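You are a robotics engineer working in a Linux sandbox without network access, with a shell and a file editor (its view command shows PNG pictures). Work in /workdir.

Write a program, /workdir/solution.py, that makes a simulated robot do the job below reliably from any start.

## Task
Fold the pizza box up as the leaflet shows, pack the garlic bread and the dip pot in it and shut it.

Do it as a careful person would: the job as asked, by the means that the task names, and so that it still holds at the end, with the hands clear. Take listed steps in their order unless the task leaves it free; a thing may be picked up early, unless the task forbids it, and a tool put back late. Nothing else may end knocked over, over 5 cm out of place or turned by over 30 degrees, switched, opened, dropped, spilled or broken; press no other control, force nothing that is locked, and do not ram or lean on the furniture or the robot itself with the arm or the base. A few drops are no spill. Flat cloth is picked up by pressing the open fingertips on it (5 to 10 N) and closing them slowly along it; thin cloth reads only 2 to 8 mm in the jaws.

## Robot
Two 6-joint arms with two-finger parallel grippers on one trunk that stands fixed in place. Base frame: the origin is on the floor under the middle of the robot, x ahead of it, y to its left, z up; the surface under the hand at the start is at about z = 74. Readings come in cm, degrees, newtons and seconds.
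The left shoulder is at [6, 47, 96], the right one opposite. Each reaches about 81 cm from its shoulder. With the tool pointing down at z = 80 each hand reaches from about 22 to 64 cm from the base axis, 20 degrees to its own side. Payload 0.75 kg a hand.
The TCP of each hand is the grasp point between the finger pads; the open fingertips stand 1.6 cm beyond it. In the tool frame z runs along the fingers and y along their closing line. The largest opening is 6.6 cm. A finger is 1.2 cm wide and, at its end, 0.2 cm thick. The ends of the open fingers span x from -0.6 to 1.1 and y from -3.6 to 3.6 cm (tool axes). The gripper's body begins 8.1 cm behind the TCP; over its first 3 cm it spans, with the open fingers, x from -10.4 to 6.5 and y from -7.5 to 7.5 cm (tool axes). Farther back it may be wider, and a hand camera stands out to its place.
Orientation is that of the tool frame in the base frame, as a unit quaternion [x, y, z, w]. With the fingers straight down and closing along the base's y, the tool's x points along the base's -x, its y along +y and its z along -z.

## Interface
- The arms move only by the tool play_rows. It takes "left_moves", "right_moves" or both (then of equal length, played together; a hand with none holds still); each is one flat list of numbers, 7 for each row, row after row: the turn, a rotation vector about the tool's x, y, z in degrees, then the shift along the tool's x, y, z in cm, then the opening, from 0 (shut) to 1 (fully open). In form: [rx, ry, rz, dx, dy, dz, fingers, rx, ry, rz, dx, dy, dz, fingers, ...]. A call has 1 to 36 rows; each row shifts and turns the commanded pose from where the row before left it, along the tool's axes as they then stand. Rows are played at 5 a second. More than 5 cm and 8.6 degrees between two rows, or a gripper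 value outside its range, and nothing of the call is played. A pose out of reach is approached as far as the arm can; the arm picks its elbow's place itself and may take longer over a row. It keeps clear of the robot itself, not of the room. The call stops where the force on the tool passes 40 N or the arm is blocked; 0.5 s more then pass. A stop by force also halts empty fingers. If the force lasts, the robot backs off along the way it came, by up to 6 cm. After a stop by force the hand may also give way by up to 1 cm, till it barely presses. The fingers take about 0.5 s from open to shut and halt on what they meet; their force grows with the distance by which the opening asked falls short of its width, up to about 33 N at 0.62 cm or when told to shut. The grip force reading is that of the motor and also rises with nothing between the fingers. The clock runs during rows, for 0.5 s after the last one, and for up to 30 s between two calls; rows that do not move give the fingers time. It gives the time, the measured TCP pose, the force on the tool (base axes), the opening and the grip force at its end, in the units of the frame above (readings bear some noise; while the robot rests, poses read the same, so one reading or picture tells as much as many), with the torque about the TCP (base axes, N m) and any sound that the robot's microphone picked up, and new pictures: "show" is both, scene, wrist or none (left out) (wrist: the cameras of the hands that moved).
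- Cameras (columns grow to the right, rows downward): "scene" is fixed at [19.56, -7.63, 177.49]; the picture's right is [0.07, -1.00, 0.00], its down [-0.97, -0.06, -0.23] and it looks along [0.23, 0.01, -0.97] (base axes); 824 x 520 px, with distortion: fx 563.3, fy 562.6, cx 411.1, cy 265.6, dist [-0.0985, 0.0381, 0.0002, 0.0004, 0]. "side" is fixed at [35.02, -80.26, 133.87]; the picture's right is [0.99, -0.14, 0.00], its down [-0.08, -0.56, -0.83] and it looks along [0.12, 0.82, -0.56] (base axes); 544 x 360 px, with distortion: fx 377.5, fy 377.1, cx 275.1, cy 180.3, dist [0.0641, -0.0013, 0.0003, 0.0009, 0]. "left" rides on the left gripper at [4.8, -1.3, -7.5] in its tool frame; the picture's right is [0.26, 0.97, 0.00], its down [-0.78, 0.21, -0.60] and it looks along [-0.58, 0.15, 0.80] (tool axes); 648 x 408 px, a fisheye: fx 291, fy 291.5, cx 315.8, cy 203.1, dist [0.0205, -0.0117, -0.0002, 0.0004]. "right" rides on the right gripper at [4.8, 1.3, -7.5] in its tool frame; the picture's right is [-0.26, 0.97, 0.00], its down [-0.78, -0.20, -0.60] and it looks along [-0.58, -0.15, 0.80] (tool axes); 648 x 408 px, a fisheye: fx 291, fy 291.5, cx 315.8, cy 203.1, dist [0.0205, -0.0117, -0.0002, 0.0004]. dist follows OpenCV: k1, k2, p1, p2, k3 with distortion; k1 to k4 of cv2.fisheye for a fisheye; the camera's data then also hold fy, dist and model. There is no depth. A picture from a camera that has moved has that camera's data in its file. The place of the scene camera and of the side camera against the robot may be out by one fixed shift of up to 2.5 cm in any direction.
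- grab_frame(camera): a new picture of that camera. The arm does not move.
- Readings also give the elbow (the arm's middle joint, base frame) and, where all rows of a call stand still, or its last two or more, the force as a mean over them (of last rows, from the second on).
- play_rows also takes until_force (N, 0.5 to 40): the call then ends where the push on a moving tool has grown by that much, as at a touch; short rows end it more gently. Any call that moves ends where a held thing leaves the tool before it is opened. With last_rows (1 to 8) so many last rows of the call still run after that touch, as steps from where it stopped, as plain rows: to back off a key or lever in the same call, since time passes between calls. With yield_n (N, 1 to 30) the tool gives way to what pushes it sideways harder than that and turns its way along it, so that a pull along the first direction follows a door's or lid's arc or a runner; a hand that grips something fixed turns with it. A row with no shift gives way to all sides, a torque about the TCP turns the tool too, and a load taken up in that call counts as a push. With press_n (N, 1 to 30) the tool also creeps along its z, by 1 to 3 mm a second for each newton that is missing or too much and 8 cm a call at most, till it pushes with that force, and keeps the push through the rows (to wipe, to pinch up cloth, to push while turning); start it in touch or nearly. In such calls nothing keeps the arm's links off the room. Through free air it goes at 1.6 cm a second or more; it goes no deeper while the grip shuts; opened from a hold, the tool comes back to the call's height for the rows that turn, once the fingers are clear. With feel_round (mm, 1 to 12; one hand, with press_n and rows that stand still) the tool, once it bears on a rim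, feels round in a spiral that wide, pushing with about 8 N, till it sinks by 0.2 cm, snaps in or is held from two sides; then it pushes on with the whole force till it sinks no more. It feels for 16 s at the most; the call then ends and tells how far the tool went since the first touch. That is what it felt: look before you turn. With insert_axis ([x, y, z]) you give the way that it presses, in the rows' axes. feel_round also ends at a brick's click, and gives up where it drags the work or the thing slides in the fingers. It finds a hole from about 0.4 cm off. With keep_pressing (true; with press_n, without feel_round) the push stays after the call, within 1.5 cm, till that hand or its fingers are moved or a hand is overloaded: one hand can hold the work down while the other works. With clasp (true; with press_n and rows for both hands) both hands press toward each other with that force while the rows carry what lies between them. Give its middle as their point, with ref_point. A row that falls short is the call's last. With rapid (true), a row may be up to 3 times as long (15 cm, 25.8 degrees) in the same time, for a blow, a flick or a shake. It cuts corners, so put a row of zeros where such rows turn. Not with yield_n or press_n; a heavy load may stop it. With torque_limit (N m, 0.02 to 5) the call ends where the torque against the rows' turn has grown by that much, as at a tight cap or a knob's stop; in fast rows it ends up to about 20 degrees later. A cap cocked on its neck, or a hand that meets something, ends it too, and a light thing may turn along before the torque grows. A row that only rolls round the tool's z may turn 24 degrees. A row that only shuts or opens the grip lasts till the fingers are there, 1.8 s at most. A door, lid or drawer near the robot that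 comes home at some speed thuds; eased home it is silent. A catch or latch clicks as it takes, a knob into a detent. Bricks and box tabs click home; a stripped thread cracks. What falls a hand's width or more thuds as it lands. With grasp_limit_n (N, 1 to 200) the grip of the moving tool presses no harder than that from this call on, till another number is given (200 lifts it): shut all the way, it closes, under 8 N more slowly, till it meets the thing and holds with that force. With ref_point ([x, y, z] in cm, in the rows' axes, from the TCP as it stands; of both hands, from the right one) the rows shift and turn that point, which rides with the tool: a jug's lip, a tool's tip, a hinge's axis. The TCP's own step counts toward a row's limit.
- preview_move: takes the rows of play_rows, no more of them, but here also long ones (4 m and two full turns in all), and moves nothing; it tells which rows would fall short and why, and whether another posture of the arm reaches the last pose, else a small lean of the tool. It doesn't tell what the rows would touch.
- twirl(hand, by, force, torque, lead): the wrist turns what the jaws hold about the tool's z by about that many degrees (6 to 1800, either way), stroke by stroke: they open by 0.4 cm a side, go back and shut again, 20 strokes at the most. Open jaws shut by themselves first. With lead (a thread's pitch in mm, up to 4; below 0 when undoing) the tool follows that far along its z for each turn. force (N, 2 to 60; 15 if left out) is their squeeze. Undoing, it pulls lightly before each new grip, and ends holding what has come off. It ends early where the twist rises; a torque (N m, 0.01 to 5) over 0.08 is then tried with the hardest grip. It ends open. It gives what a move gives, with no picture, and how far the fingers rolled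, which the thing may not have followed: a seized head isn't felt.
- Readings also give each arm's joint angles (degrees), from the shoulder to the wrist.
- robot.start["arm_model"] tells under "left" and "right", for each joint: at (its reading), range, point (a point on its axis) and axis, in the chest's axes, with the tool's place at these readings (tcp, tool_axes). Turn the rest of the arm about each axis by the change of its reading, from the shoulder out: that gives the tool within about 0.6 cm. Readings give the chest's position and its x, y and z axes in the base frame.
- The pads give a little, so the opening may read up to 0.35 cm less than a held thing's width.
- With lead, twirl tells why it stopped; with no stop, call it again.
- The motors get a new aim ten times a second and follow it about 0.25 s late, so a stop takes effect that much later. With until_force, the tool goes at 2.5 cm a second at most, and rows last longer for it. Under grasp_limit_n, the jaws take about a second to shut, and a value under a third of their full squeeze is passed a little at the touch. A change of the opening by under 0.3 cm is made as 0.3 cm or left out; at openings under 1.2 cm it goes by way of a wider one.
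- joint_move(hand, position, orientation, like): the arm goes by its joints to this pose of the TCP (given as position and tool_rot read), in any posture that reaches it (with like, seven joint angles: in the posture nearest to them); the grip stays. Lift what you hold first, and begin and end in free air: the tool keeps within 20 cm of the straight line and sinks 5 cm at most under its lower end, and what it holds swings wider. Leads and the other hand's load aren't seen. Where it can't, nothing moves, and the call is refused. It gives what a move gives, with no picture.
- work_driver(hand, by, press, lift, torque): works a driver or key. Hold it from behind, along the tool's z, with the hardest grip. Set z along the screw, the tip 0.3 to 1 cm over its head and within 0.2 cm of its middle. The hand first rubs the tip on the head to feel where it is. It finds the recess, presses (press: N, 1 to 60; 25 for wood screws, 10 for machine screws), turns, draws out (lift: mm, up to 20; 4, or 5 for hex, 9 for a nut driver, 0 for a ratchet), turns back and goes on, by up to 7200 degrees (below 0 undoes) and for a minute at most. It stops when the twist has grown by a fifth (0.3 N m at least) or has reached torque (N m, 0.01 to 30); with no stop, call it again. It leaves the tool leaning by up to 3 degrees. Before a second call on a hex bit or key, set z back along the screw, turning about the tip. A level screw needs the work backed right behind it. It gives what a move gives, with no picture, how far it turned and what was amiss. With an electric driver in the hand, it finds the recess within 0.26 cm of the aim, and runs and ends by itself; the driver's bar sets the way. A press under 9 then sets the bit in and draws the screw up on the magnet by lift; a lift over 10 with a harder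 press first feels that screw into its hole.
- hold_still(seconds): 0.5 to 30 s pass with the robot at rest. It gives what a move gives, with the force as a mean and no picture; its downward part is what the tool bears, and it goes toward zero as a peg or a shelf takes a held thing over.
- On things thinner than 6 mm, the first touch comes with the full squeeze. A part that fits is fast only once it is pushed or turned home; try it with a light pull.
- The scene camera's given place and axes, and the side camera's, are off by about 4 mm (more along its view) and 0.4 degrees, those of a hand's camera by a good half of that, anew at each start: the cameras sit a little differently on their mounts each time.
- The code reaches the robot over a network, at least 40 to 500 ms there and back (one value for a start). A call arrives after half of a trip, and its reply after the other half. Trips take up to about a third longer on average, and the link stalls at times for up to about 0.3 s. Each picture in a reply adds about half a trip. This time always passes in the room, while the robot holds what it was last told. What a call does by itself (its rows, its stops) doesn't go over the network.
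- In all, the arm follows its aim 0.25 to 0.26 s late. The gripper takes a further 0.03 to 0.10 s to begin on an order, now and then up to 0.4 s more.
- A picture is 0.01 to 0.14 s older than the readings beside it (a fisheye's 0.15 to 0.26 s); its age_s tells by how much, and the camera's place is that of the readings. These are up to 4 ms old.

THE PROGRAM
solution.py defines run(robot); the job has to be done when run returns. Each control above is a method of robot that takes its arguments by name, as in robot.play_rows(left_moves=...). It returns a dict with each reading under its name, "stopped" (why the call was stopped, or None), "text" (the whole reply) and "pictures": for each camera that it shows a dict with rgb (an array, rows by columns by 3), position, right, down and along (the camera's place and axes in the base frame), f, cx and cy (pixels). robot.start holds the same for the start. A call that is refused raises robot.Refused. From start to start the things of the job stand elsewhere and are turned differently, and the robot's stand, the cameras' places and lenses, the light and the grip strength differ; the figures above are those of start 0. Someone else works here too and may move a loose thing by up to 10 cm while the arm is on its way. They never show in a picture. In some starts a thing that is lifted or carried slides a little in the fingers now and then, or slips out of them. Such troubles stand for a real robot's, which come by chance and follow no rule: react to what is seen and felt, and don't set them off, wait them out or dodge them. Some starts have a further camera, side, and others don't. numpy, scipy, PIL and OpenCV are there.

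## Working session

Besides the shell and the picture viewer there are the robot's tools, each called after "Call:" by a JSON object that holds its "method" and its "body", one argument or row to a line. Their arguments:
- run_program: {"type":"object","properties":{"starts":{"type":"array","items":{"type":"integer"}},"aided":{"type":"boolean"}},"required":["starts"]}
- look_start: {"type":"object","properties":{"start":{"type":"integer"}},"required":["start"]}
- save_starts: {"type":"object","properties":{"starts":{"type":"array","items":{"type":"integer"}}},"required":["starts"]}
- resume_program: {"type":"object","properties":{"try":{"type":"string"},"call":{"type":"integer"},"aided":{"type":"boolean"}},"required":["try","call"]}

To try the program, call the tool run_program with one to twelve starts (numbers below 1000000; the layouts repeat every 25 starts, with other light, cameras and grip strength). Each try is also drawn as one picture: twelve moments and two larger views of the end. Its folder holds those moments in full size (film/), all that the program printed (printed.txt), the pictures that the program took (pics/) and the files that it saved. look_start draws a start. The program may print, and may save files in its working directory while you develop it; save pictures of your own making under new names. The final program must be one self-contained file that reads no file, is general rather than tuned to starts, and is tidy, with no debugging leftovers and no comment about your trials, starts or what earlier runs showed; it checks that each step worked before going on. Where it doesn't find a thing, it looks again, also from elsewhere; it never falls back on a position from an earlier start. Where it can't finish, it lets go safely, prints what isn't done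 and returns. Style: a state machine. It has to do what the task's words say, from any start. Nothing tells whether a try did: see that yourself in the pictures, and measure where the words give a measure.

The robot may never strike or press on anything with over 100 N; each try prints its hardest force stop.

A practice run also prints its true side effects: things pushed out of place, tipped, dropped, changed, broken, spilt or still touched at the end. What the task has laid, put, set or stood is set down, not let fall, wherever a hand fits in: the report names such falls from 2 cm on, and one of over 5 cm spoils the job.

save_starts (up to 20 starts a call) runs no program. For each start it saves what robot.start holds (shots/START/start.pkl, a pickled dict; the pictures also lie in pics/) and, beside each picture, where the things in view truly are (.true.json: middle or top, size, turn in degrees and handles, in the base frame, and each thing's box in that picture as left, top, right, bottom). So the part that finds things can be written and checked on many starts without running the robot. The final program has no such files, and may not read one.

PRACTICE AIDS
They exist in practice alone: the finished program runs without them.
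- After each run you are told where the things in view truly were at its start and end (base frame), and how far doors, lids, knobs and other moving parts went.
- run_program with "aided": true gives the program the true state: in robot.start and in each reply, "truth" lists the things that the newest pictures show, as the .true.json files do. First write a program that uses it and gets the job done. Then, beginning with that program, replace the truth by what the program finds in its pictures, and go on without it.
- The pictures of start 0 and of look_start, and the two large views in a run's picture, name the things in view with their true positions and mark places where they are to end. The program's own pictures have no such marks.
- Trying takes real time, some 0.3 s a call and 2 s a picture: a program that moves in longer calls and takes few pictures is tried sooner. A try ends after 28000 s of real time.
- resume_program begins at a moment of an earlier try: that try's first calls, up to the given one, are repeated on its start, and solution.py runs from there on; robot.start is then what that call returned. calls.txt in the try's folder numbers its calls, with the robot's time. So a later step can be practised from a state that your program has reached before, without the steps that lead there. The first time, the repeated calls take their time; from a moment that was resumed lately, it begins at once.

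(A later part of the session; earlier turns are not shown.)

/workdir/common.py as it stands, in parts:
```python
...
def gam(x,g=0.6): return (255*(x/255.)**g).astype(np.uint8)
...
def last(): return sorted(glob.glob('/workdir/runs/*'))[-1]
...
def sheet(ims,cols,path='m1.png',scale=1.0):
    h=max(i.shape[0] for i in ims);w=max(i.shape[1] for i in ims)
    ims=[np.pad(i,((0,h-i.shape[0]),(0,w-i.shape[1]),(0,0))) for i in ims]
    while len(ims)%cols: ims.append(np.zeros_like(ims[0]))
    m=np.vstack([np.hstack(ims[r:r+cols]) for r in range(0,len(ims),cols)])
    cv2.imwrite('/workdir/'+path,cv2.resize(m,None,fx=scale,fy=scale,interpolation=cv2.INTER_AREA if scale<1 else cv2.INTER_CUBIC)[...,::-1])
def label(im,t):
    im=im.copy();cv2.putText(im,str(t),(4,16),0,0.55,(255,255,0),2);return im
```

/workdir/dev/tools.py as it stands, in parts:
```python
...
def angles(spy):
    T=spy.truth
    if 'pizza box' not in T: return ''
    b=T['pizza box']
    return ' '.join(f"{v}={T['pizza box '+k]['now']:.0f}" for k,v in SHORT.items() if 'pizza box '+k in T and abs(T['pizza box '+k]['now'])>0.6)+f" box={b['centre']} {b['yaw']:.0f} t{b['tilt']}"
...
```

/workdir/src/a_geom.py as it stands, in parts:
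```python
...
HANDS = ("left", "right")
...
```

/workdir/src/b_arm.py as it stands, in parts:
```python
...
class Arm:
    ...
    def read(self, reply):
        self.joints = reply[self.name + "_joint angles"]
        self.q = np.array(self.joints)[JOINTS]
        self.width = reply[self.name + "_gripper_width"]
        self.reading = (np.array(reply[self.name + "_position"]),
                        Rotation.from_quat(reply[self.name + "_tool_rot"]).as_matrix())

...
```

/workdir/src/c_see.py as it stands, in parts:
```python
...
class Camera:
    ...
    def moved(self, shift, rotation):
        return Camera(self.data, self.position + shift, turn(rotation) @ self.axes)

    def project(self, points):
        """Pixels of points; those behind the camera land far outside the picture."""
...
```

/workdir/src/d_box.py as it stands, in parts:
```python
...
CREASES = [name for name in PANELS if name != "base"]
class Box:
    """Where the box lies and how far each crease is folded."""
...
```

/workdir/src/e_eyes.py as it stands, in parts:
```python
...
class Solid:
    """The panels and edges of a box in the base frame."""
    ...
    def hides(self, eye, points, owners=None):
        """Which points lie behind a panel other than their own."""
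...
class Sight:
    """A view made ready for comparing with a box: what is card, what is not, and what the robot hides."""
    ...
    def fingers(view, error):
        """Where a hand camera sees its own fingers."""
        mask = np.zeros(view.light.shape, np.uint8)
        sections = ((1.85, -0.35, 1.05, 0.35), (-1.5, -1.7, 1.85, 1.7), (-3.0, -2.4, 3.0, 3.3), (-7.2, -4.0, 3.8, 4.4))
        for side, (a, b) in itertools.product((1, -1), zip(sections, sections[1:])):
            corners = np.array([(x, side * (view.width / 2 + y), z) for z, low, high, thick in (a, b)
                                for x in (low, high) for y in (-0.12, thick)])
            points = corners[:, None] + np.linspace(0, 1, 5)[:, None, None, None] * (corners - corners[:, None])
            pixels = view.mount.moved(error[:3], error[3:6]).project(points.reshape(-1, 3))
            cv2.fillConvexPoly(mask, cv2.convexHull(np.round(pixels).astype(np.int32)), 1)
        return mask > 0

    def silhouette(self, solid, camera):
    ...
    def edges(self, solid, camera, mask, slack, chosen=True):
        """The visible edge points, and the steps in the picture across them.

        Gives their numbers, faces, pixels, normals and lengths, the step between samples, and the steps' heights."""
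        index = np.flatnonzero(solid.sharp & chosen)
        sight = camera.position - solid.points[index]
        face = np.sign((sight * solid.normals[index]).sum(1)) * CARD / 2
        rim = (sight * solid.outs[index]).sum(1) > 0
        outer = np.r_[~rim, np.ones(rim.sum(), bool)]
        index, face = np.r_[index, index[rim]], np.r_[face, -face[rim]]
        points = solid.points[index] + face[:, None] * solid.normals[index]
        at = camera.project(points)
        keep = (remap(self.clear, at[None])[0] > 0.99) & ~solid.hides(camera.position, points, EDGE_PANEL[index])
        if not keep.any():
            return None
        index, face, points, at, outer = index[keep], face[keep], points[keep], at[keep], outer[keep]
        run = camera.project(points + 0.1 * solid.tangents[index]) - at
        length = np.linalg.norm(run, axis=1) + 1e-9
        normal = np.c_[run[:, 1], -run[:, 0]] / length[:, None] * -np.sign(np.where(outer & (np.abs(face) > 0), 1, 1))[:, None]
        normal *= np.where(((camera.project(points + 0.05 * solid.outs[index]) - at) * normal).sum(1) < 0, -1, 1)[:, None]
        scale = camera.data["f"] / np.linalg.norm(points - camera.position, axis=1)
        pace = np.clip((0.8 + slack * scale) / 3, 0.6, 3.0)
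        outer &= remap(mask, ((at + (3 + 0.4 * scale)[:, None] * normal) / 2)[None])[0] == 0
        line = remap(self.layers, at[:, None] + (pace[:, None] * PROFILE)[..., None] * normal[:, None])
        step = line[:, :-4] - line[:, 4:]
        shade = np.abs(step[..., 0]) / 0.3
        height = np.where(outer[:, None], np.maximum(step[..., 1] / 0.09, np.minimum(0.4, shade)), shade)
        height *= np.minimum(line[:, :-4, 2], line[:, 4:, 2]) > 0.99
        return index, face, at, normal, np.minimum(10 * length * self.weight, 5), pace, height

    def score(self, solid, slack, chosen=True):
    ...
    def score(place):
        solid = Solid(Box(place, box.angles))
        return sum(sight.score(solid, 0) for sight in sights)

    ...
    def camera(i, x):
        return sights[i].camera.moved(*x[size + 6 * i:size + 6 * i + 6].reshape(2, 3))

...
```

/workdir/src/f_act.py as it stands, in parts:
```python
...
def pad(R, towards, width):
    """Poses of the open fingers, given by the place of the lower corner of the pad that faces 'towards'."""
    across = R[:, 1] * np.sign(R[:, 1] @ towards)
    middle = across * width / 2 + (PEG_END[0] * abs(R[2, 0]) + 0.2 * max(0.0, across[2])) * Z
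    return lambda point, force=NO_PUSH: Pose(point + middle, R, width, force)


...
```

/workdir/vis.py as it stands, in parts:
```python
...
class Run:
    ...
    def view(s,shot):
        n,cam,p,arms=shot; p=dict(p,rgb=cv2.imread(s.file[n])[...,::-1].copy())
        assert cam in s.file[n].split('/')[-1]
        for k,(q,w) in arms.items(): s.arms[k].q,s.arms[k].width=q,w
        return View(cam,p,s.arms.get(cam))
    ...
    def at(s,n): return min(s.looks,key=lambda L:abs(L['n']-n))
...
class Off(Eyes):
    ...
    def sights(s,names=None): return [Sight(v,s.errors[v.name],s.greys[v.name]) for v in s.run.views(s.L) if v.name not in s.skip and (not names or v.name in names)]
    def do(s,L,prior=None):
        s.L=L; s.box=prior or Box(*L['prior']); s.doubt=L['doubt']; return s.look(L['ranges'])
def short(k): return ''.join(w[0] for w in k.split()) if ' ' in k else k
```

```bash
cd /workdir; cat dev/aid.py vis.py o14.py o12.py
```

```text
# ---- dev tools (practice only)
import pickle, glob, time, sys, os
np.set_printoptions(precision=1, suppress=True, linewidth=200)
DETAIL=open('detail.txt','w',buffering=1)
def det(*a): print(*a,file=DETAIL)
class Spy:
    def __init__(s,r): s.r=r; s.n=0; s.truth={t['name']:t for t in r.start.get('truth') or []}; s.Refused=r.Refused; s.start=r.start; s.time=0; s.last=r.start; s.seen=set()
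    def __getattr__(s,a):
        f=getattr(s.r,a)
        def call(**k):
            s.n+=1; r=f(**k); s.time=r.get('time',s.time)
            if 'left_position' in r: s.last=r
            s.truth.update({t['name']:t for t in r.get('truth') or []})
            if r.get('stopped'): det('   STOP',s.n,r['stopped'][:110])
            for l in r['text'].split('\n'):
                if any(w in l for w in('sound','heard','click','thud')): det('   SOUND',s.n,l[:120])
                elif a!='preview_move' and not re.match(r'(time|left_|right_|left joints|right joints|taken|chest|picture|truth|stop|$)',l) and l[:25] not in s.seen: s.seen.add(l[:25]); det('   TEXT',s.n,l[:260])
            return r
        return call
def _make(n): return object.__new__(globals()[n])
class Pk(pickle.Pickler):
    def persistent_id(s,o): return 'make' if o is _make else 'spy' if isinstance(o,Spy) else None
    def reducer_override(s,o):
        n=type(o).__name__
        if not isinstance(o,type) and globals().get(n) is type(o) and type(o).__module__==Spy.__module__: return _make,(n,),o.__dict__
        return NotImplemented
def ckpt(job,name):
    spy=job.rig.robot
    with open(f'ck_{name}.pkl','wb') as f: Pk(f).dump((spy.n,spy.truth,job))
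    det('CKPT',name,spy.n)
def unpickle(path,spy=None):
    class U(pickle.Unpickler):
        def persistent_load(s,i): return _make if i=='make' else spy
    return U(open(path,'rb')).load()
def load(robot,run,name):
    spy=Spy(robot); spy.n,spy.truth,job=unpickle(glob.glob(f'/workdir/runs/{run}*/ck_{name}.pkl')[0],spy)
    return job
def short(k): return ''.join(w[0] for w in k.split()) if ' ' in k else k
def brief(b): return ' '.join(f"{short(k)}={v:.0f}" for k,v in b.angles.items() if abs(v)>.9)+' @%.1f,%.1f,%.0f'%tuple(b.place)
def true_box(eyes):
    T=eyes.rig.robot.truth; b=T['pizza box']; c=np.array(b['centre'][:2]); yaw=(b['yaw']+90)%360-90
    if 'pizza box lid' in T and abs(T['pizza box back wall']['now'])<20:
        d=np.array(T['pizza box lid']['centre'][:2])-c; a=(np.degrees(np.arctan2(-d[0],d[1]))+90)%360-90
        if abs(a-yaw)<.8: yaw=a
    box=Box([*(c+eyes.shift),yaw]); m=box.V[1]>0; ang={}
    for k,n in {'front wall':'front','wall top':'top','inner wall':'inner','back wall':'back','lid':'lid','lid flap':'flap'}.items():
        if 'pizza box '+k in T: ang[n]=T['pizza box '+k]['now']
    for lr,nf in (('left','near' if m else 'far'),('right','far' if m else 'near')):
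        for k,n in (('side','side'),('front ear','front ear'),('back ear','back ear'),('lid wing','wing')):
            if f'pizza box {lr} {k}' in T: ang[f'{nf} {n}']=T[f'pizza box {lr} {k}']['now']
    return Box(box.place,ang)
def true_thing(eyes,name):
    t=eyes.rig.robot.truth[name]; return Thing(name,np.r_[np.array(t['centre'][:2])+eyes.shift,t['foot_top_z'][0]],t['yaw'])
SHOTS=[]; PICS=True
_picture=Rig.picture
def picture(s,camera):
    p=s.robot.grab_frame(camera=camera)['pictures'][camera]
    SHOTS.append((s.robot.n,camera,{k:v for k,v in p.items() if k!='rgb'},{a.name:(a.q,a.width) for a in s.arms.values()}))
    return View(camera,p,s.arms.get(camera))
Rig.picture=picture
def record(eyes,**k):
    k.update(n=eyes.rig.robot.n,shots=list(SHOTS),truth=dict(eyes.rig.robot.truth),errors=eyes.errors); SHOTS.clear()
    if eyes.box is not None: b=true_box(eyes); k.update(true=(b.place,b.angles),shift=eyes.shift)
    with open('looks.pkl','ab') as f: pickle.dump(k,f)
class TrueEyes(Eyes):
    def survey(s):
        share=Eyes.survey(s); s.shift=s.box.place[:2]-s.rig.robot.truth['pizza box']['centre'][:2]
        det('cal',share,s.shift,*[np.round(s.errors[h][6:],1) for h in HANDS]); record(s,kind='survey',place=s.box.place); return share
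    def look(s,ranges):
        if PICS:
            for c in s.rig.cameras: s.rig.picture(c)
        record(s,kind='look',ranges=ranges,prior=(s.box.place,s.box.angles),doubt=s.doubt,where=caller()); s.doubt=np.zeros(3)
        s.box=true_box(s); return s.box
    def find(s,name,arm=None):
        if PICS: s.rig.picture(arm.name if arm else 'scene')
        record(s,kind='find',name=name,arm=arm and arm.name,where=caller()); return true_thing(s,name)
def caller(skip=('go','together','dwell','<lambda>','look','see_lid','find','note','travel','strive')):
    f=sys._getframe(2)
    while f.f_code.co_name in skip: f=f.f_back
    return f.f_code.co_name
def info(arm): return f"d{arm.posture(arm.now())[1]:.0f}p{arm.q[4]:.0f}"
STATES=('survey','make_room','position','sides','ears','hook','front_wall','back_wall','wings','crease_wings','flap','pack','shut')
class DevJob(Job):
    shown={}; stop_at=None
    def note(s,arms=(),tag=None):
        if s.eyes.box is None: return
        spy=s.rig.robot; b=true_box(s.eyes); ch={k:v for k,v in b.angles.items() if abs(v-s.shown.get(k,0))>1.2}; s.shown={**s.shown,**ch}
        det(spy.n,tag or caller(),*[f"{a.name[0]}{np.round((a.now().tip-a.goal.tip)@b.axes,1)} F{np.linalg.norm(spy.last[a.name+'_contact_force']):.0f} {info(a)}"+(f' w{a.width:.1f}' if a.goal.width not in(SHUT,OPENING) else '') for a in arms],
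              ' '.join(f"{short(k)}={v:.0f}" for k,v in ch.items()),'@%.1f,%.1f,%.0f'%tuple(b.place))
    def together(s,paths,**k):
        try: Job.together(s,paths,**k)
        finally: s.note(() if k.get('free') else paths)
    def strive(s,arm,*a,**k):
        ok=Job.strive(s,arm,*a,**k); s.note((arm,s.other(arm)))
        if not ok: s.tries.append('!')
        return ok
    def dwell(s,t): Job.dwell(s,t); s.note((),'dwelt')
def wrap(name):
    def state(s):
        spy=s.rig.robot; s.count=getattr(s,'count',{}); k=s.count[name]=s.count.get(name,0)+1
        if name==s.stop_at: return 'done'
        ckpt(s,name+(str(k) if k>1 else '')); n=spy.n; s.tries=[]
        try: return getattr(Job,name)(s)
        finally:
            b=true_box(s.eyes); ch={k:v for k,v in b.angles.items() if abs(v-s.__dict__.get('told',{}).get(k,0))>5}; s.told={**s.__dict__.get('told',{}),**ch}
            if name not in('survey','make_room'): print(name,n,' '.join(s.tries),'|',' '.join(f"{short(k)}={v:.0f}" for k,v in ch.items()))
    setattr(DevJob,name,state)
for _n in STATES: wrap(_n)
def tally(name,f):
    def g(s,*a,**k):
        try: return getattr(Job,name)(s,*a,**k)
        finally: s.tries.append(f(true_box(s.eyes),s))
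    setattr(DevJob,name,g)
tally('pry',lambda b,s:'p%.0f'%max([0]+[v for k,v in b.angles.items() if v<35 and 'ear' not in k]))
tally('sweep',lambda b,s:'S'); tally('slide',lambda b,s:'%.0f,%.0f,%.0f'%tuple(b.place)); tally('fork',lambda b,s:'F')
def fresh(robot,eyes=TrueEyes):
    rig=Rig(Spy(robot)); return DevJob(rig,eyes(rig))
"""exec me: sources + loaders for logged looks"""
import pickle,glob,sys,time
for f in sorted(glob.glob('/workdir/src/[a-e]_*.py')): exec(compile(open(f).read(),f,'exec'))
import common
from common import sheet,label,gam
np.set_printoptions(precision=1,suppress=True,linewidth=200)
class Run:
    def __init__(s,name):
        s.dir=glob.glob(f'/workdir/runs/{name}*')[0]; s.looks=[]
        with open(s.dir+'/looks.pkl','rb') as f:
            while True:
                try: s.looks.append(pickle.load(f))
                except EOFError: break
        files=sorted((f for f in glob.glob(s.dir+'/pics/*.png') if '/000_' not in f),key=lambda f:int(f.split('/')[-1].split('_')[0])); ns=[x[0] for L in s.looks for x in L['shots']]; s.file=dict(zip(ns,files))
        S=common.start(0); s.arms={n:Arm(n,S) for n in HANDS}
        ck=glob.glob(s.dir+'/ck_*.pkl')
        class U(pickle.Unpickler):
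            def persistent_load(u,i): return (lambda n:object.__new__(globals().get(n) or type(n,(),{}))) if i=='make' else None
        job=U(open(ck[0],'rb')).load()[2]
        for n in HANDS: s.arms[n].kin=job.rig.arms[n].kin
    def view(s,shot):
        n,cam,p,arms=shot; p=dict(p,rgb=cv2.imread(s.file[n])[...,::-1].copy())
        assert cam in s.file[n].split('/')[-1]
        for k,(q,w) in arms.items(): s.arms[k].q,s.arms[k].width=q,w
        return View(cam,p,s.arms.get(cam))
    def views(s,L):
        for k in HANDS: s.arms[k].offset=L['errors'][k][6:]
        return [s.view(x) for x in L['shots']]
    def at(s,n): return min(s.looks,key=lambda L:abs(L['n']-n))
def draw(view,cam,box,scale=1,colour=(0,255,255)):
    im=cv2.resize(gam(view.rgb,.8),None,fx=scale,fy=scale,interpolation=cv2.INTER_CUBIC)
    for n in PANELS:
        c=box.corners(n)
        for a,b in zip(c,np.roll(c,-1,0)):
            for p in cam.project(a+np.linspace(0,1,max(2,int(np.linalg.norm(b-a)*1.5)))[:,None]*(b-a)):
                if abs(p).max()<2000: cv2.circle(im,tuple(np.round((p+.5)*scale-.5).astype(int)),1,colour,-1)
    return im
class Off(Eyes):
    def __init__(s,run):
        Eyes.__init__(s,None); s.run=run; L=run.looks[0]; g={}
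        for v in run.views(L): g.setdefault(v.name,[]).append((lambda c:c/c.mean())(v.table_colour(v.given,L['place'] if v.arm else (42,0))))
        s.greys={k:np.median(x,0) for k,x in g.items()}; s.errors=L['errors']; s.skip=()
    def sights(s,names=None): return [Sight(v,s.errors[v.name],s.greys[v.name]) for v in s.run.views(s.L) if v.name not in s.skip and (not names or v.name in names)]
    def do(s,L,prior=None):
        s.L=L; s.box=prior or Box(*L['prior']); s.doubt=L['doubt']; return s.look(L['ranges'])
def short(k): return ''.join(w[0] for w in k.split()) if ' ' in k else k
exec(open('vis.py').read())
r=Run(sys.argv[1]); e=Off(r); ims=[]
for n in sys.argv[2].split(','):
    e.L=r.at(int(n)); box=Box(*e.L['true']); so=Solid(box)
    for s in e.sights():
        if s.view.name=='side': continue
        im=gam(s.view.rgb,.8).copy(); c=cv2.resize(s.card,im.shape[1::-1]); im[s.clear<.5]=im[s.clear<.5]//2+np.array([60,0,60],np.uint8)
        f=s.edges(so,s.camera,s.silhouette(so,s.camera),.2)
        if f:
            for p,h in zip(f[2],f[6].max(1)): cv2.circle(im,tuple(np.round(p).astype(int)),1,(0,255,0) if h>.7 else (255,255,0) if h>.35 else (255,0,0),-1)
        if s.view.name=='scene':
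            c=s.camera.project(box.at(0,8)).astype(int); im=np.pad(im,((200,200),(200,200),(0,0)))[c[1]+200-136:c[1]+200+136,c[0]+200-216:c[0]+200+216]; im=cv2.resize(im,None,fx=1.5,fy=1.5,interpolation=cv2.INTER_CUBIC)
        ims.append(label(im,f"{e.L['n']} {s.view.name} {e.L['where']}"))
sheet(ims,3)
exec(open('vis.py').read())
r=Run(sys.argv[1]); ims=[]
for n in sys.argv[2].split(','):
    L=r.at(int(n)); box=Box(*L['true'])
    for v in r.views(L):
        if v.name=='side' and len(sys.argv)<4: continue
        cam=v.camera(L['errors'][v.name]); im=draw(v,cam,box)
        if v.name=='scene':
            c=cam.project(box.at(0,8)).astype(int); im=np.pad(im,((200,200),(200,200),(0,0)))[c[1]+200-136:c[1]+200+136,c[0]+200-216:c[0]+200+216]; im=cv2.resize(im,None,fx=1.5,fy=1.5,interpolation=cv2.INTER_CUBIC)
        ims.append(label(im,f"{L['n']} {v.name} {L['where']}"))
sheet(ims,3)
```

```bash
cd /workdir; cat > o15.py <<'E'
exec(open('vis.py').read())
r=Run('109_start9'); e=Off(r); ims=[]; seen=set()
for L in r.looks[1:]:
    if L['kind']!='look': continue
    for sh in L['shots']:
        if sh[1] in HANDS:
            w=round(sh[3][sh[1]][1]); 
            if (sh[1],w) in seen: continue
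            seen.add((sh[1],w)); 
            for k in HANDS: r.arms[k].offset=L['errors'][k][6:]
            v=r.view(sh); m=Sight.fingers(v,L['errors'][v.name]); im=gam(v.rgb,.55).copy()
            cs,_=cv2.findContours(m.astype(np.uint8),cv2.RETR_LIST,cv2.CHAIN_APPROX_NONE); cv2.drawContours(im,cs,-1,(0,255,255),1)
            ims.append(label(im,f"{L['n']} {v.name} w{v.width:.1f}"))
print(seen); sheet(ims[:6],3)
E
python3 o15.py
```

```text
{('left', 2), ('right', 7), ('right', 0), ('right', 6), ('left', 7), ('right', 3), ('left', 0), ('right', 2), ('left', 3)}
```

View /workdir/m1.png

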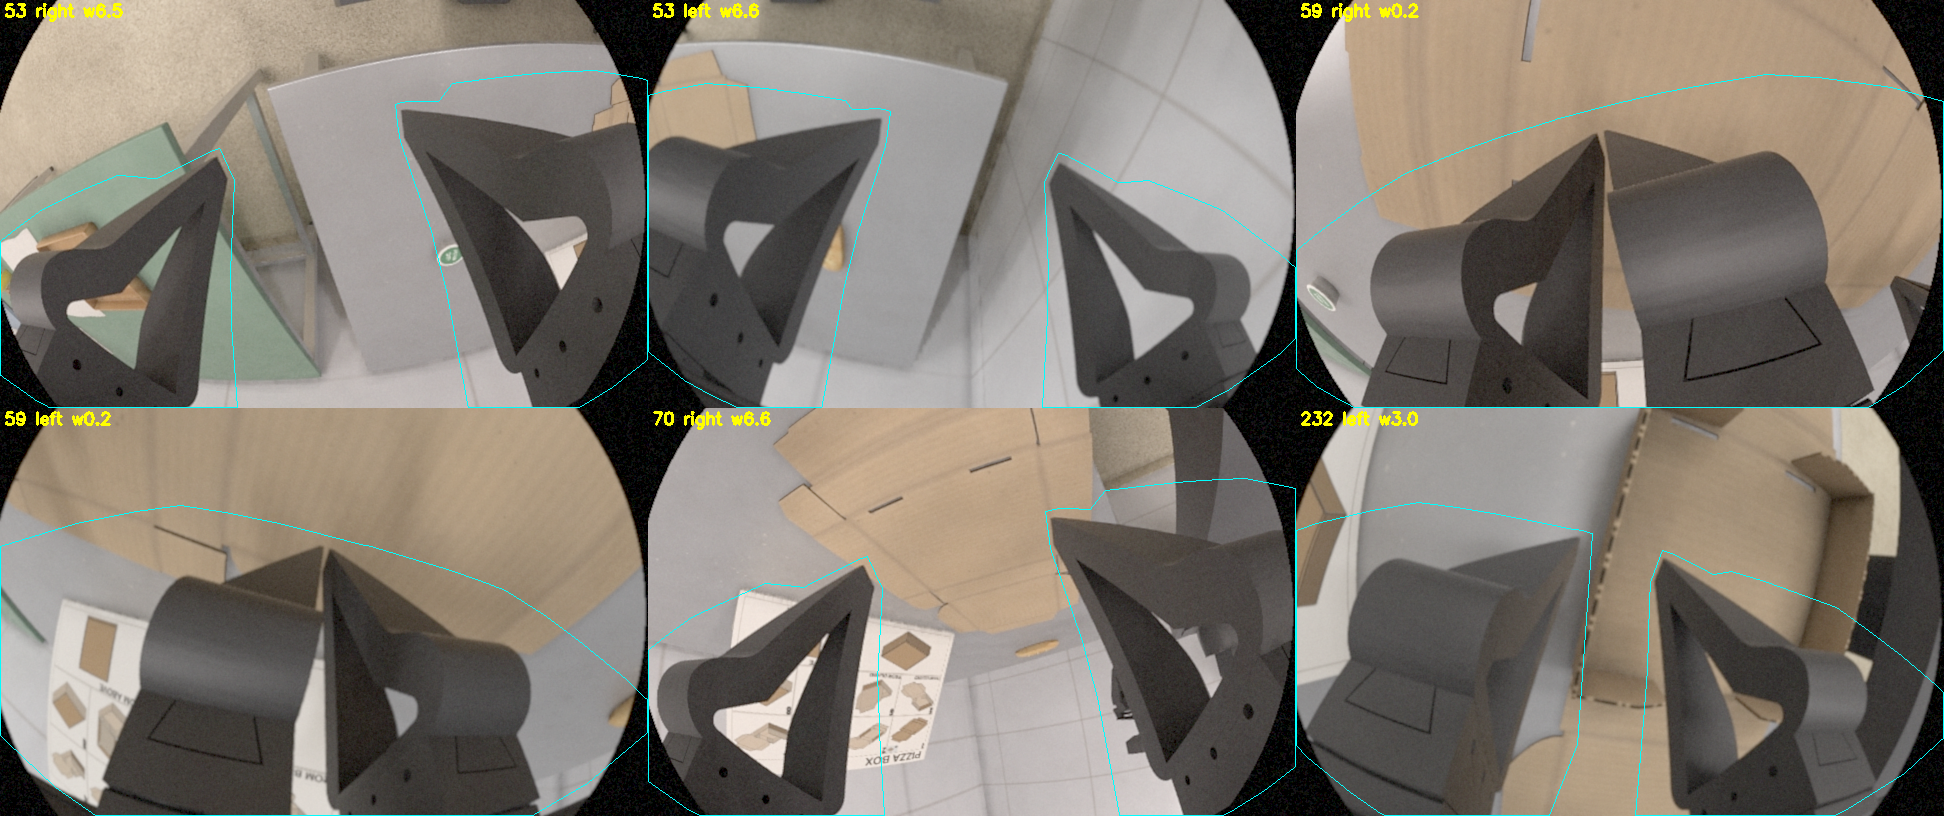

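```bash
cd /workdir; cat > o16.py <<'E'
exec(open('vis.py').read())
r=Run('109_start9'); G={}
for L in r.looks:
    for sh in L['shots']:
        if sh[1] in HANDS:
            w=sh[3][sh[1]][1]; k=(sh[1],0 if w<.4 else 7 if w>6.45 else None)
            if k[1] is None: continue
            v=r.view(sh); G.setdefault(k,[]).append((v.light/np.percentile(v.light,85),v,L['errors'][v.name]))
T={}
for k,g in G.items():
    m=np.percentile([x[0] for x in g],85,0); fg=(m<.5); v=g[0][1]
    yy,xx=np.mgrid[:408,:648]; valid=np.hypot(xx-v.given.data['cx'],yy-v.given.data['cy'])<300
    T[k]=(fg&valid,valid,v,g[0][2]); print(k,len(g))
def mask(view,error,sections):
    m=np.zeros(view.light.shape,np.uint8); cam=view.mount.moved(error[:3],error[3:6])
    for side,(a,b) in itertools.product((1,-1),zip(sections,sections[1:])):
        corners=np.array([(x,side*(view.width/2+y),z) for z,low,high,inner,thick in (a,b) for x in (low,high) for y in (inner,thick)])
        points=corners[:,None]+np.linspace(0,1,5)[:,None,None,None]*(corners-corners[:,None])
        cv2.fillConvexPoly(m,cv2.convexHull(np.round(cam.project(points.reshape(-1,3))).astype(np.int32)),1)
    return m>0
S=np.array([(1.75,-.2,.95,0,.25),(-1.5,-1,1.5,0,1.4),(-2.2,-1.5,1.8,0,2.4),(-3.5,-1.5,2,0,2.9),(-5,-1.5,2.3,0,2.9),(-7.2,-2,3,0,3.3)],float)
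def cost(S):
    c=0
    for fg,valid,v,e in T.values():
        m=mask(v,e,S); c+=12*np.count_nonzero(fg&~m)+np.count_nonzero(m&~fg&valid)
    return c
best=cost(S); print(best)
for st in (.4,.2,.1,.05):
  for rep in range(3):
    for i in range(len(S)):
        for j in (0,1,2,4):
            for d in (st,-st):
                S2=S.copy(); S2[i,j]+=d; c=cost(S2)
                if c<best: best,S=c,S2
  print(st,best)
print(np.round(S,2).tolist()); ims=[]
for fg,valid,v,e in T.values():
    im=gam(v.rgb,.55).copy(); cs,_=cv2.findContours(mask(v,e,S).astype(np.uint8),cv2.RETR_LIST,cv2.CHAIN_APPROX_NONE); cv2.drawContours(im,cs,-1,(0,255,255),1); ims.append(im)
sheet(ims,2)
E
python3 o16.py
```

```text
('left', 7) 37
('right', 7) 31
('right', 0) 24
('left', 0) 18
144701
0.4 85371
0.2 82215
0.1 80133
0.05 79826
[[1.7, -0.15, 0.85, 0.0, -0.15], [-1.4, -1.0, 1.5, 0.0, 1.4], [-3.3, -1.4, 1.8, 0.0, 2.4], [-3.75, -1.5, 0.9, 0.0, 3.6], [-4.65, -1.8, 2.7, 0.0, 2.7], [-7.6, -1.6, 2.0, 0.0, 2.5]]
```

View /workdir/m1.png

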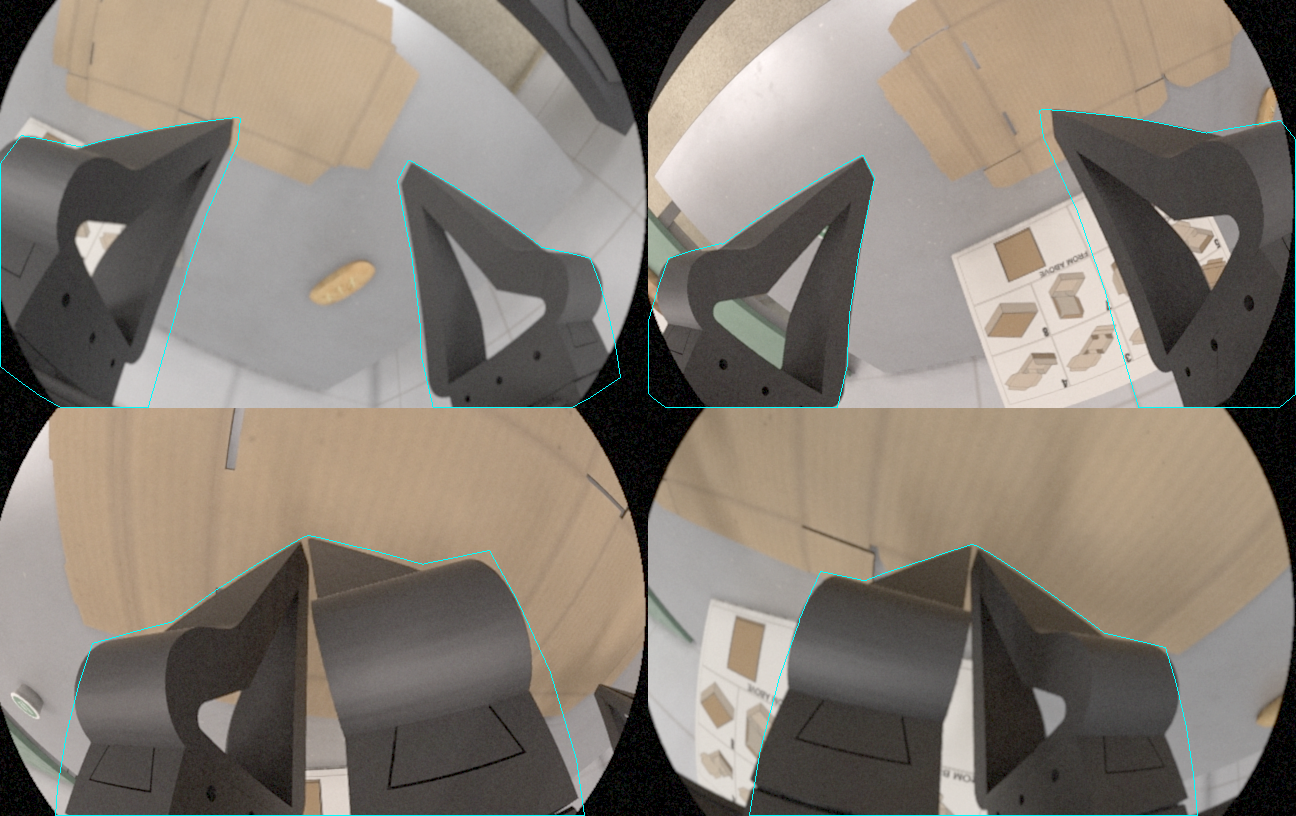

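```bash
cd /workdir; python3 - <<'E'
s=open('src/e_eyes.py').read()
s=s.replace("sections = ((1.85, -0.35, 1.05, 0.35), (-1.5, -1.7, 1.85, 1.7), (-3.0, -2.4, 3.0, 3.3), (-7.2, -4.0, 3.8, 4.4))",
"""sections = ((1.7, -0.15, 0.85, 0.1), (-1.4, -1.0, 1.5, 1.4), (-3.3, -1.4, 1.8, 2.4), (-3.75, -1.5, 0.9, 3.6),
                    (-4.65, -1.8, 2.7, 2.7), (-7.6, -1.6, 2.0, 2.5))""")
s=s.replace("for y in (-0.12, thick)])","for y in (0, thick)])")
s=s.replace("        return mask > 0\n","        return cv2.dilate(mask, np.ones((5, 5))) > 0\n")
s=s.replace(" * -np.sign(np.where(outer & (np.abs(face) > 0), 1, 1))[:, None]","")
open('src/e_eyes.py','w').write(s)
E
cat > ev.py <<'E'
"""ev.py RUNS [noside] [chain]: tracker errors on logged looks"""
import os; os.environ['OMP_NUM_THREADS']=os.environ['OPENBLAS_NUM_THREADS']='1'
exec(open('vis.py').read()); cv2.setNumThreads(1)
for name in sys.argv[1].split(','):
    r=Run(name); e=Off(r); e.skip=('side',) if 'noside' in sys.argv else (); last=None; T=0; N=0; P=[]
    for L in r.looks:
        if L['kind']!='look': continue
        prior=Box(*L['prior'])
        if 'chain' in sys.argv and last is not None:
            prior=Box(prior.place+last[0],{k:a+last[1][k] for k,a in prior.angles.items()})
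        t=time.process_time(); b=e.do(L,prior); T+=time.process_time()-t; N+=1
        tp,ta=L['true']; dp=b.place-tp; da={k:b.angles[k]-ta[k] for k in CREASES}; last=(dp,da); P.append(dp)
        bad={k:d for k,d in da.items() if abs(d)>(2.5 if k in L['ranges'] else 4)}
        if 'all' in sys.argv or bad or abs(dp[:2]).max()>.15 or abs(dp[2])>.7:
            print(name[-7:],L['n'],L['where'],'[%.2f %.2f %.1f]'%tuple(dp),' '.join(f"{'*' if k in L['ranges'] else ''}{short(k)}={ta[k]:.0f}{d:+.0f}({e.spread[3+CREASES.index(k)]:.1f})" for k,d in bad.items()))
    print(name,N,'looks %.1fs each'%(T/N),'place rms',np.round(np.sqrt(np.mean(np.square(P),0)),2).tolist())
E
(python3 ev.py 109_start9 noside > e1.txt &  python3 ev.py 109_start7 noside > e2.txt; wait); cat e1.txt e2.txt
```

```text
_start9 186 fold_ear [-0.11 0.05 0.1] *ns=87-11(1.2) *nfe=85-11(2.2)
_start9 212 fold_ear [-0.15 -0.03 -0.3] 
_start9 239 loosen [-0.20 -0.03 -0.0] 
_start9 247 loosen [-0.18 -0.03 0.0] 
_start9 274 hook [-0.14 0.09 0.0] *front=6+13(2.6) *top=34-27(4.9)
_start9 326 front_wall [-0.25 3.51 -0.7] *front=90-50(2.1) *top=83-24(4.3) *inner=96-95(4.7) nfe=90-4(1.5) ffe=90-4(1.5)
_start9 349 back_wall [-0.57 -0.57 -4.8] *back=34-21(2.6) *lid=9+18(3.0)
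_start9 357 wings [-0.05 -0.00 0.2] *back=28+4(2.4) *lid=7-5(2.9)
_start9 398 wings [-0.12 -0.15 2.0] *back=0+14(2.8)
_start9 409 crease_wings [0.03 -0.02 0.3] *back=3-3(1.5)
_start9 429 crease_wings [0.13 -0.10 0.4] *back=3-6(2.7) *lid=0+4(3.3)
_start9 457 back_wall [-0.12 0.05 0.1] *back=20-6(2.0) *lid=6+7(2.3)
_start9 466 flap [-0.14 -0.07 0.1] *flap=1-4(2.8)
_start9 476 flap [-0.09 -0.17 0.3] *back=15-5(2.1) *lid=6+9(2.7) *flap=57-40(2.8)
_start9 517 lower_lid [-0.15 -0.11 0.0] 
_start9 528 tuck [-0.07 -0.11 -0.3] *back=90-3(1.1) *lid=62+3(1.2)
_start9 538 tuck [0.12 0.88 0.5] *back=87+7(1.2) *lid=92-9(1.2) *flap=87-34(3.3)
_start9 550 shut [-0.31 0.46 1.1] *back=88+9(1.6) *lid=94-10(1.8) *flap=85-9(2.3)
109_start9 54 looks 0.4s each place rms [0.14, 0.51, 0.76]
_start7 90 fold_side [-0.07 0.02 0.2] *fs=0+3(2.6)
_start7 106 fold_side [-0.05 0.00 0.1] *fs=1+3(2.3)
_start7 130 fold_side [-0.06 -0.02 0.2] *fs=13+3(2.9)
_start7 141 fold_side [-1.18 0.43 -2.5] *fs=90-15(2.0) *ffe=-34+39(3.0) *fbe=-34+6(2.9)Traceback (most recent call last):
  File "/workdir/ev.py", line 11, in <module>
    t=time.process_time(); b=e.do(L,prior); T+=time.process_time()-t; N+=1
                             ~~~~^^^^^^^^^
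  File "<string>", line 45, in do
  File "/workdir/src/e_eyes.py", line 306, in look
    box = self.box.but(**{name: np.clip(self.box.angles[name], *span) for name, span in ranges.items()})
                                                                                        ^^^^^^^^^^^^
AttributeError: 'NoneType' object has no attribute 'items'
```

```bash
cd /workdir; sed -i "s/        if L\['kind'\]!='look': continue/        if L['kind']!='look' or L['ranges'] is None: continue/" ev.py
cat > dbg.py <<'E'
"""dbg.py RUN n1,n2 [side]: truth (cyan) and estimate (magenta), with scores"""
exec(open('vis.py').read())
def lines(im,cam,box,colour,k=1,off=(0,0)):
    so=Solid(box); vis=so.sharp&~so.hides(cam.position,so.points,EDGE_PANEL)
    for p in cam.project(so.points[vis]):
        if abs(p).max()<2000: cv2.circle(im,tuple(np.round((p-off+.5)*k-.5).astype(int)),1,colour,-1)
ims=[]
for spec in sys.argv[1].split(','):
    name,n=spec.split('/'); r=Run(name); e=Off(r); e.skip=() if 'side' in sys.argv else ('side',)
    L=r.at(int(n)); b=e.do(L); t=Box(*L['true']); print(spec,L['where'],L['ranges'],'doubt',L['doubt'],'prior off',np.array(L['prior'][0])-t.place)
    S=e.sights()
    for tag,x in (('true',t),('est',b)):
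        so=Solid(x); print('  ',tag,' '.join(f"{s.view.name} a{s.score(so,0):.0f} e{s.score(so,.25)-s.score(so,0):.0f}" for s in S),' '.join(f"{short(k)}={x.angles[k]:.0f}" for k in L['ranges'] or ()),x.place)
    for s in S:
        im=gam(s.view.rgb,.8).copy(); im[s.clear<.5]=im[s.clear<.5]//2+np.array([40,0,40],np.uint8); k=1; off=np.zeros(2)
        if s.view.name=='side': im=cv2.resize(im,(648,429))[:408]; k=648/544
        if s.view.name=='scene':
            c=s.camera.project(t.at(0,7)).astype(int); im=np.pad(im,((200,200),(200,200),(0,0)))[c[1]+200-102:c[1]+200+102,c[0]+200-162:c[0]+200+162]; k=2; off=c-[162,102]; im=cv2.resize(im,None,fx=2,fy=2,interpolation=cv2.INTER_CUBIC)
        im=np.ascontiguousarray(im); lines(im,s.camera,t,(0,255,255),k,off); lines(im,s.camera,b,(255,0,255),k,off)
        ims.append(label(im,f"{spec} {s.view.name} {L['where']}"))
sheet(ims,3 if 'side' not in sys.argv else 4)
E
python3 dbg.py 109_start9/186,109_start9/274,109_start9/326
```

```text
109_start9/186 fold_ear {'near front ear': (-50, 110), 'near side': (70, 105)} doubt [0. 0. 0.] prior off [0.  0.1 0.2]
   true scene a2337 e590 right a570 e330 left a940 e268 nfe=85 ns=87 [40.  -0.3 -0.5]
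   est scene a2337 e642 right a570 e313 left a940 e261 nfe=75 ns=75 [39.9 -0.3 -0.4]
109_start9/274 hook {'front': (0, 20), 'top': (0, 60)} doubt [0. 0. 0.] prior off [ 0.3 -0.7  0.5]
   true scene a1707 e565 right a541 e160 left a2413 e228 front=6 top=34 [35.   3.8 -2.2]
   est scene a1698 e576 right a550 e154 left a2413 e209 front=19 top=7 [34.9  3.9 -2.1]
109_start9/326 front_wall {'front': (35, 95), 'top': (60, 105), 'inner': (0, 105)} doubt [0. 0. 0.] prior off [ 0.1 -0.3 -1. ]
   true scene a1902 e571 right a189 e248 left a860 e326 front=90 top=83 inner=96 [34.7  4.3 -1. ]
   est scene a1767 e277 right a128 e22 left a774 e55 front=40 top=59 inner=2 [34.5  7.8 -1.7]
```

View /workdir/m1.png

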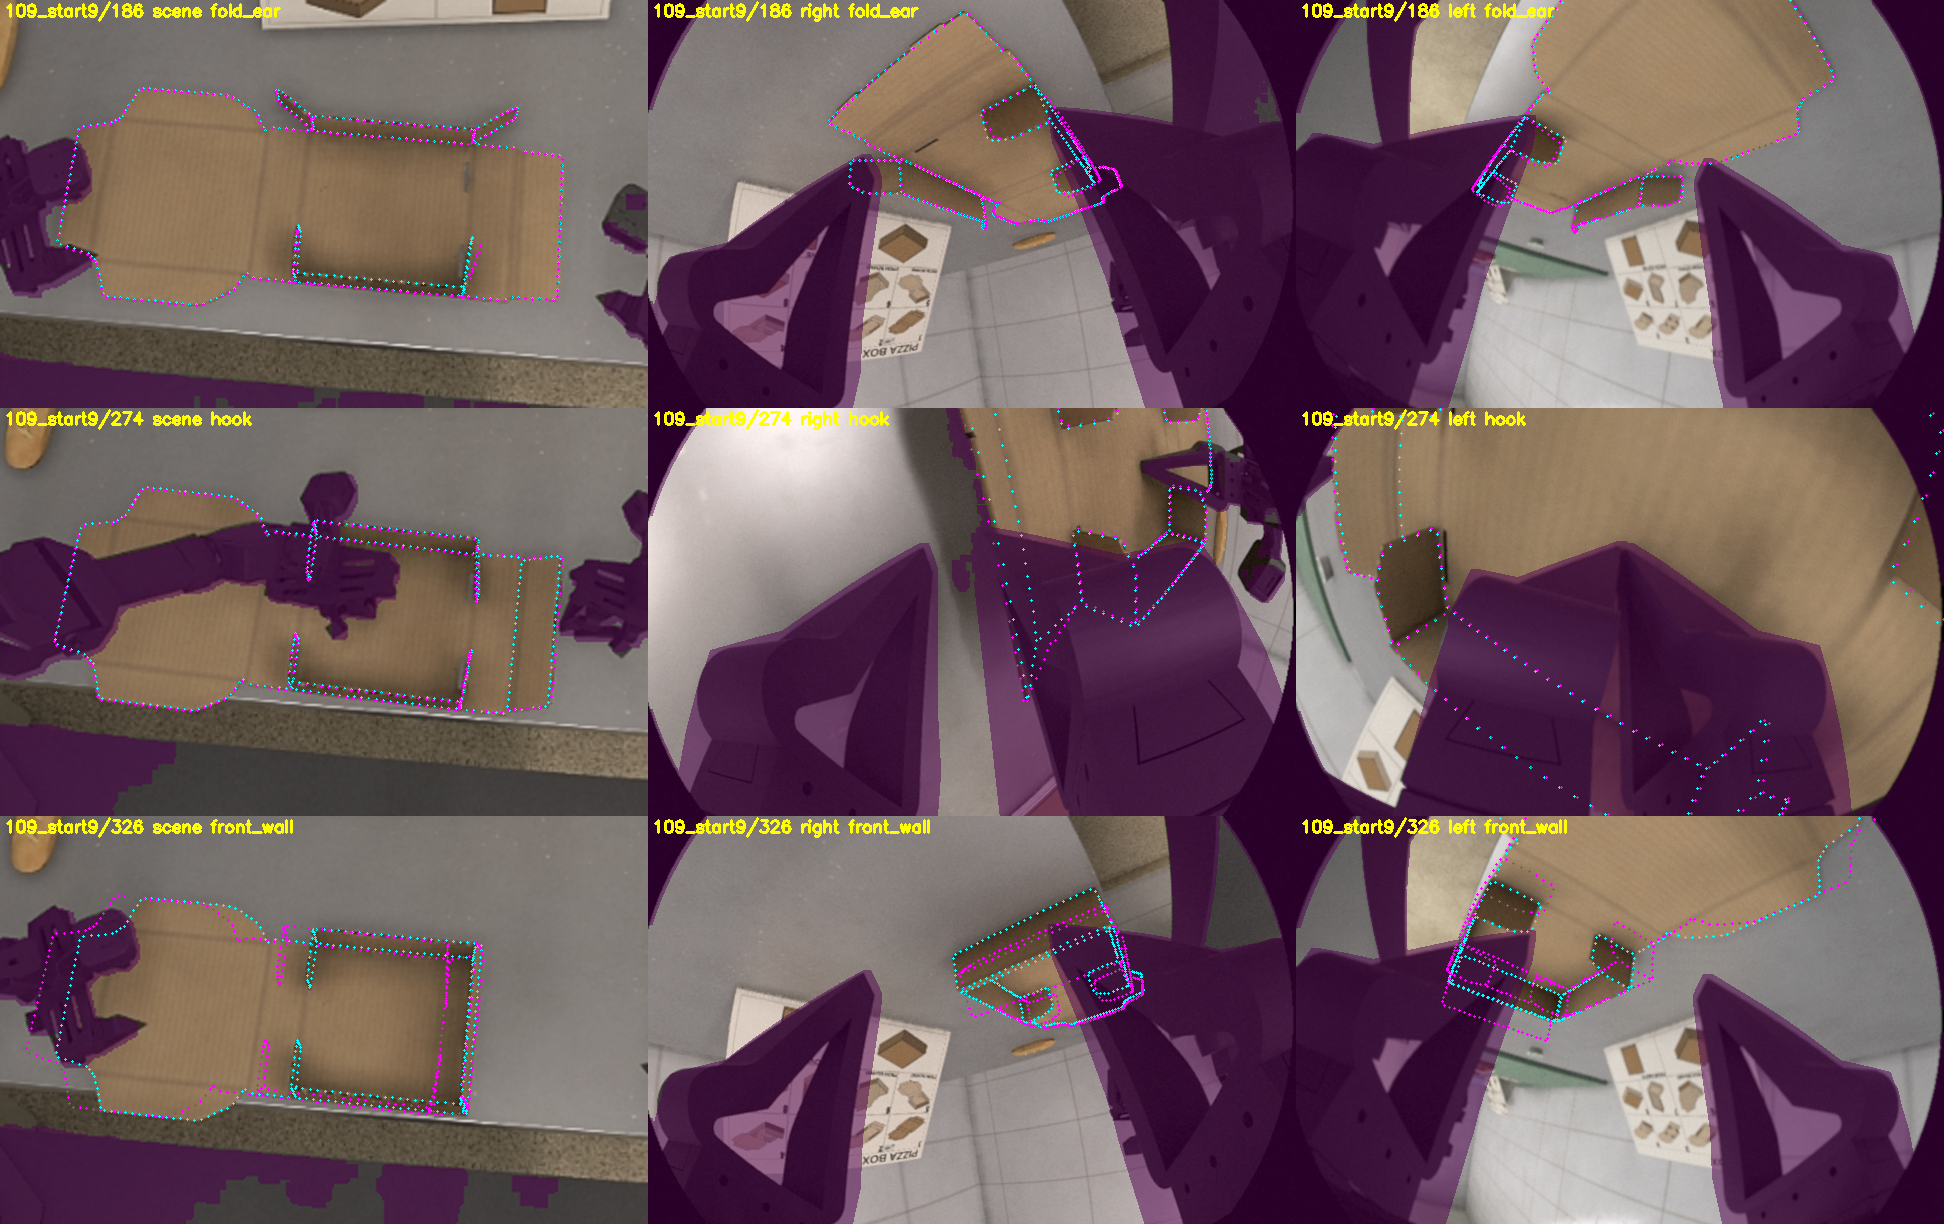

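```bash
cd /workdir; python3 dbg.py 109_start9/349,109_start9/476,109_start9/538,109_start9/550
```

```text
109_start9/349 back_wall {'back': (0, 70), 'lid': (0, 35)} doubt [0. 0. 0.] prior off [ 0.   0.  -0.5]
   true scene a1759 e583 right a2403 e80 left a350 e198 back=34 lid=9 [34.8  4.2 -1. ]
   est scene a1670 e363 right a2395 e17 left a308 e47 back=13 lid=27 [34.2  3.6 -5.8]
109_start9/476 flap {'back': (-4.4, 27.6), 'lid': (-5.1, 14.9), 'flap': (-10, 85)} doubt [0. 0. 0.] prior off [-0.4  1.1 -0. ]
   true scene a1812 e723 right a371 e382 left a525 e457 back=15 lid=6 flap=57 [38.8 -1.9  2. ]
   est scene a1757 e674 right a373 e391 left a503 e342 back=9 lid=15 flap=17 [38.7 -2.1  2.3]
109_start9/538 tuck {'back': (78, 95), 'lid': (70, 97), 'flap': (20, 105)} doubt [0. 0. 0.] prior off [ 0.3 -0.6  1. ]
   true scene a780 e845 right a632 e205 left a1404 e307 back=87 lid=92 flap=87 [38.5 -1.4  1. ]
   est scene a748 e674 right a634 e116 left a1325 e253 back=95 lid=83 flap=54 [38.6 -0.5  1.5]
109_start9/550 shut {'back': (20, 95), 'lid': (20, 100), 'flap': (20, 100)} doubt [0. 0. 0.] prior off [0. 0. 0.]
   true scene a827 e785 right a279 e322 left a124 e221 back=88 lid=94 flap=85 [38.5 -1.4  1. ]
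   est scene a852 e857 right a290 e336 left a124 e221 back=97 lid=84 flap=76 [38.2 -1.   2.1]
```

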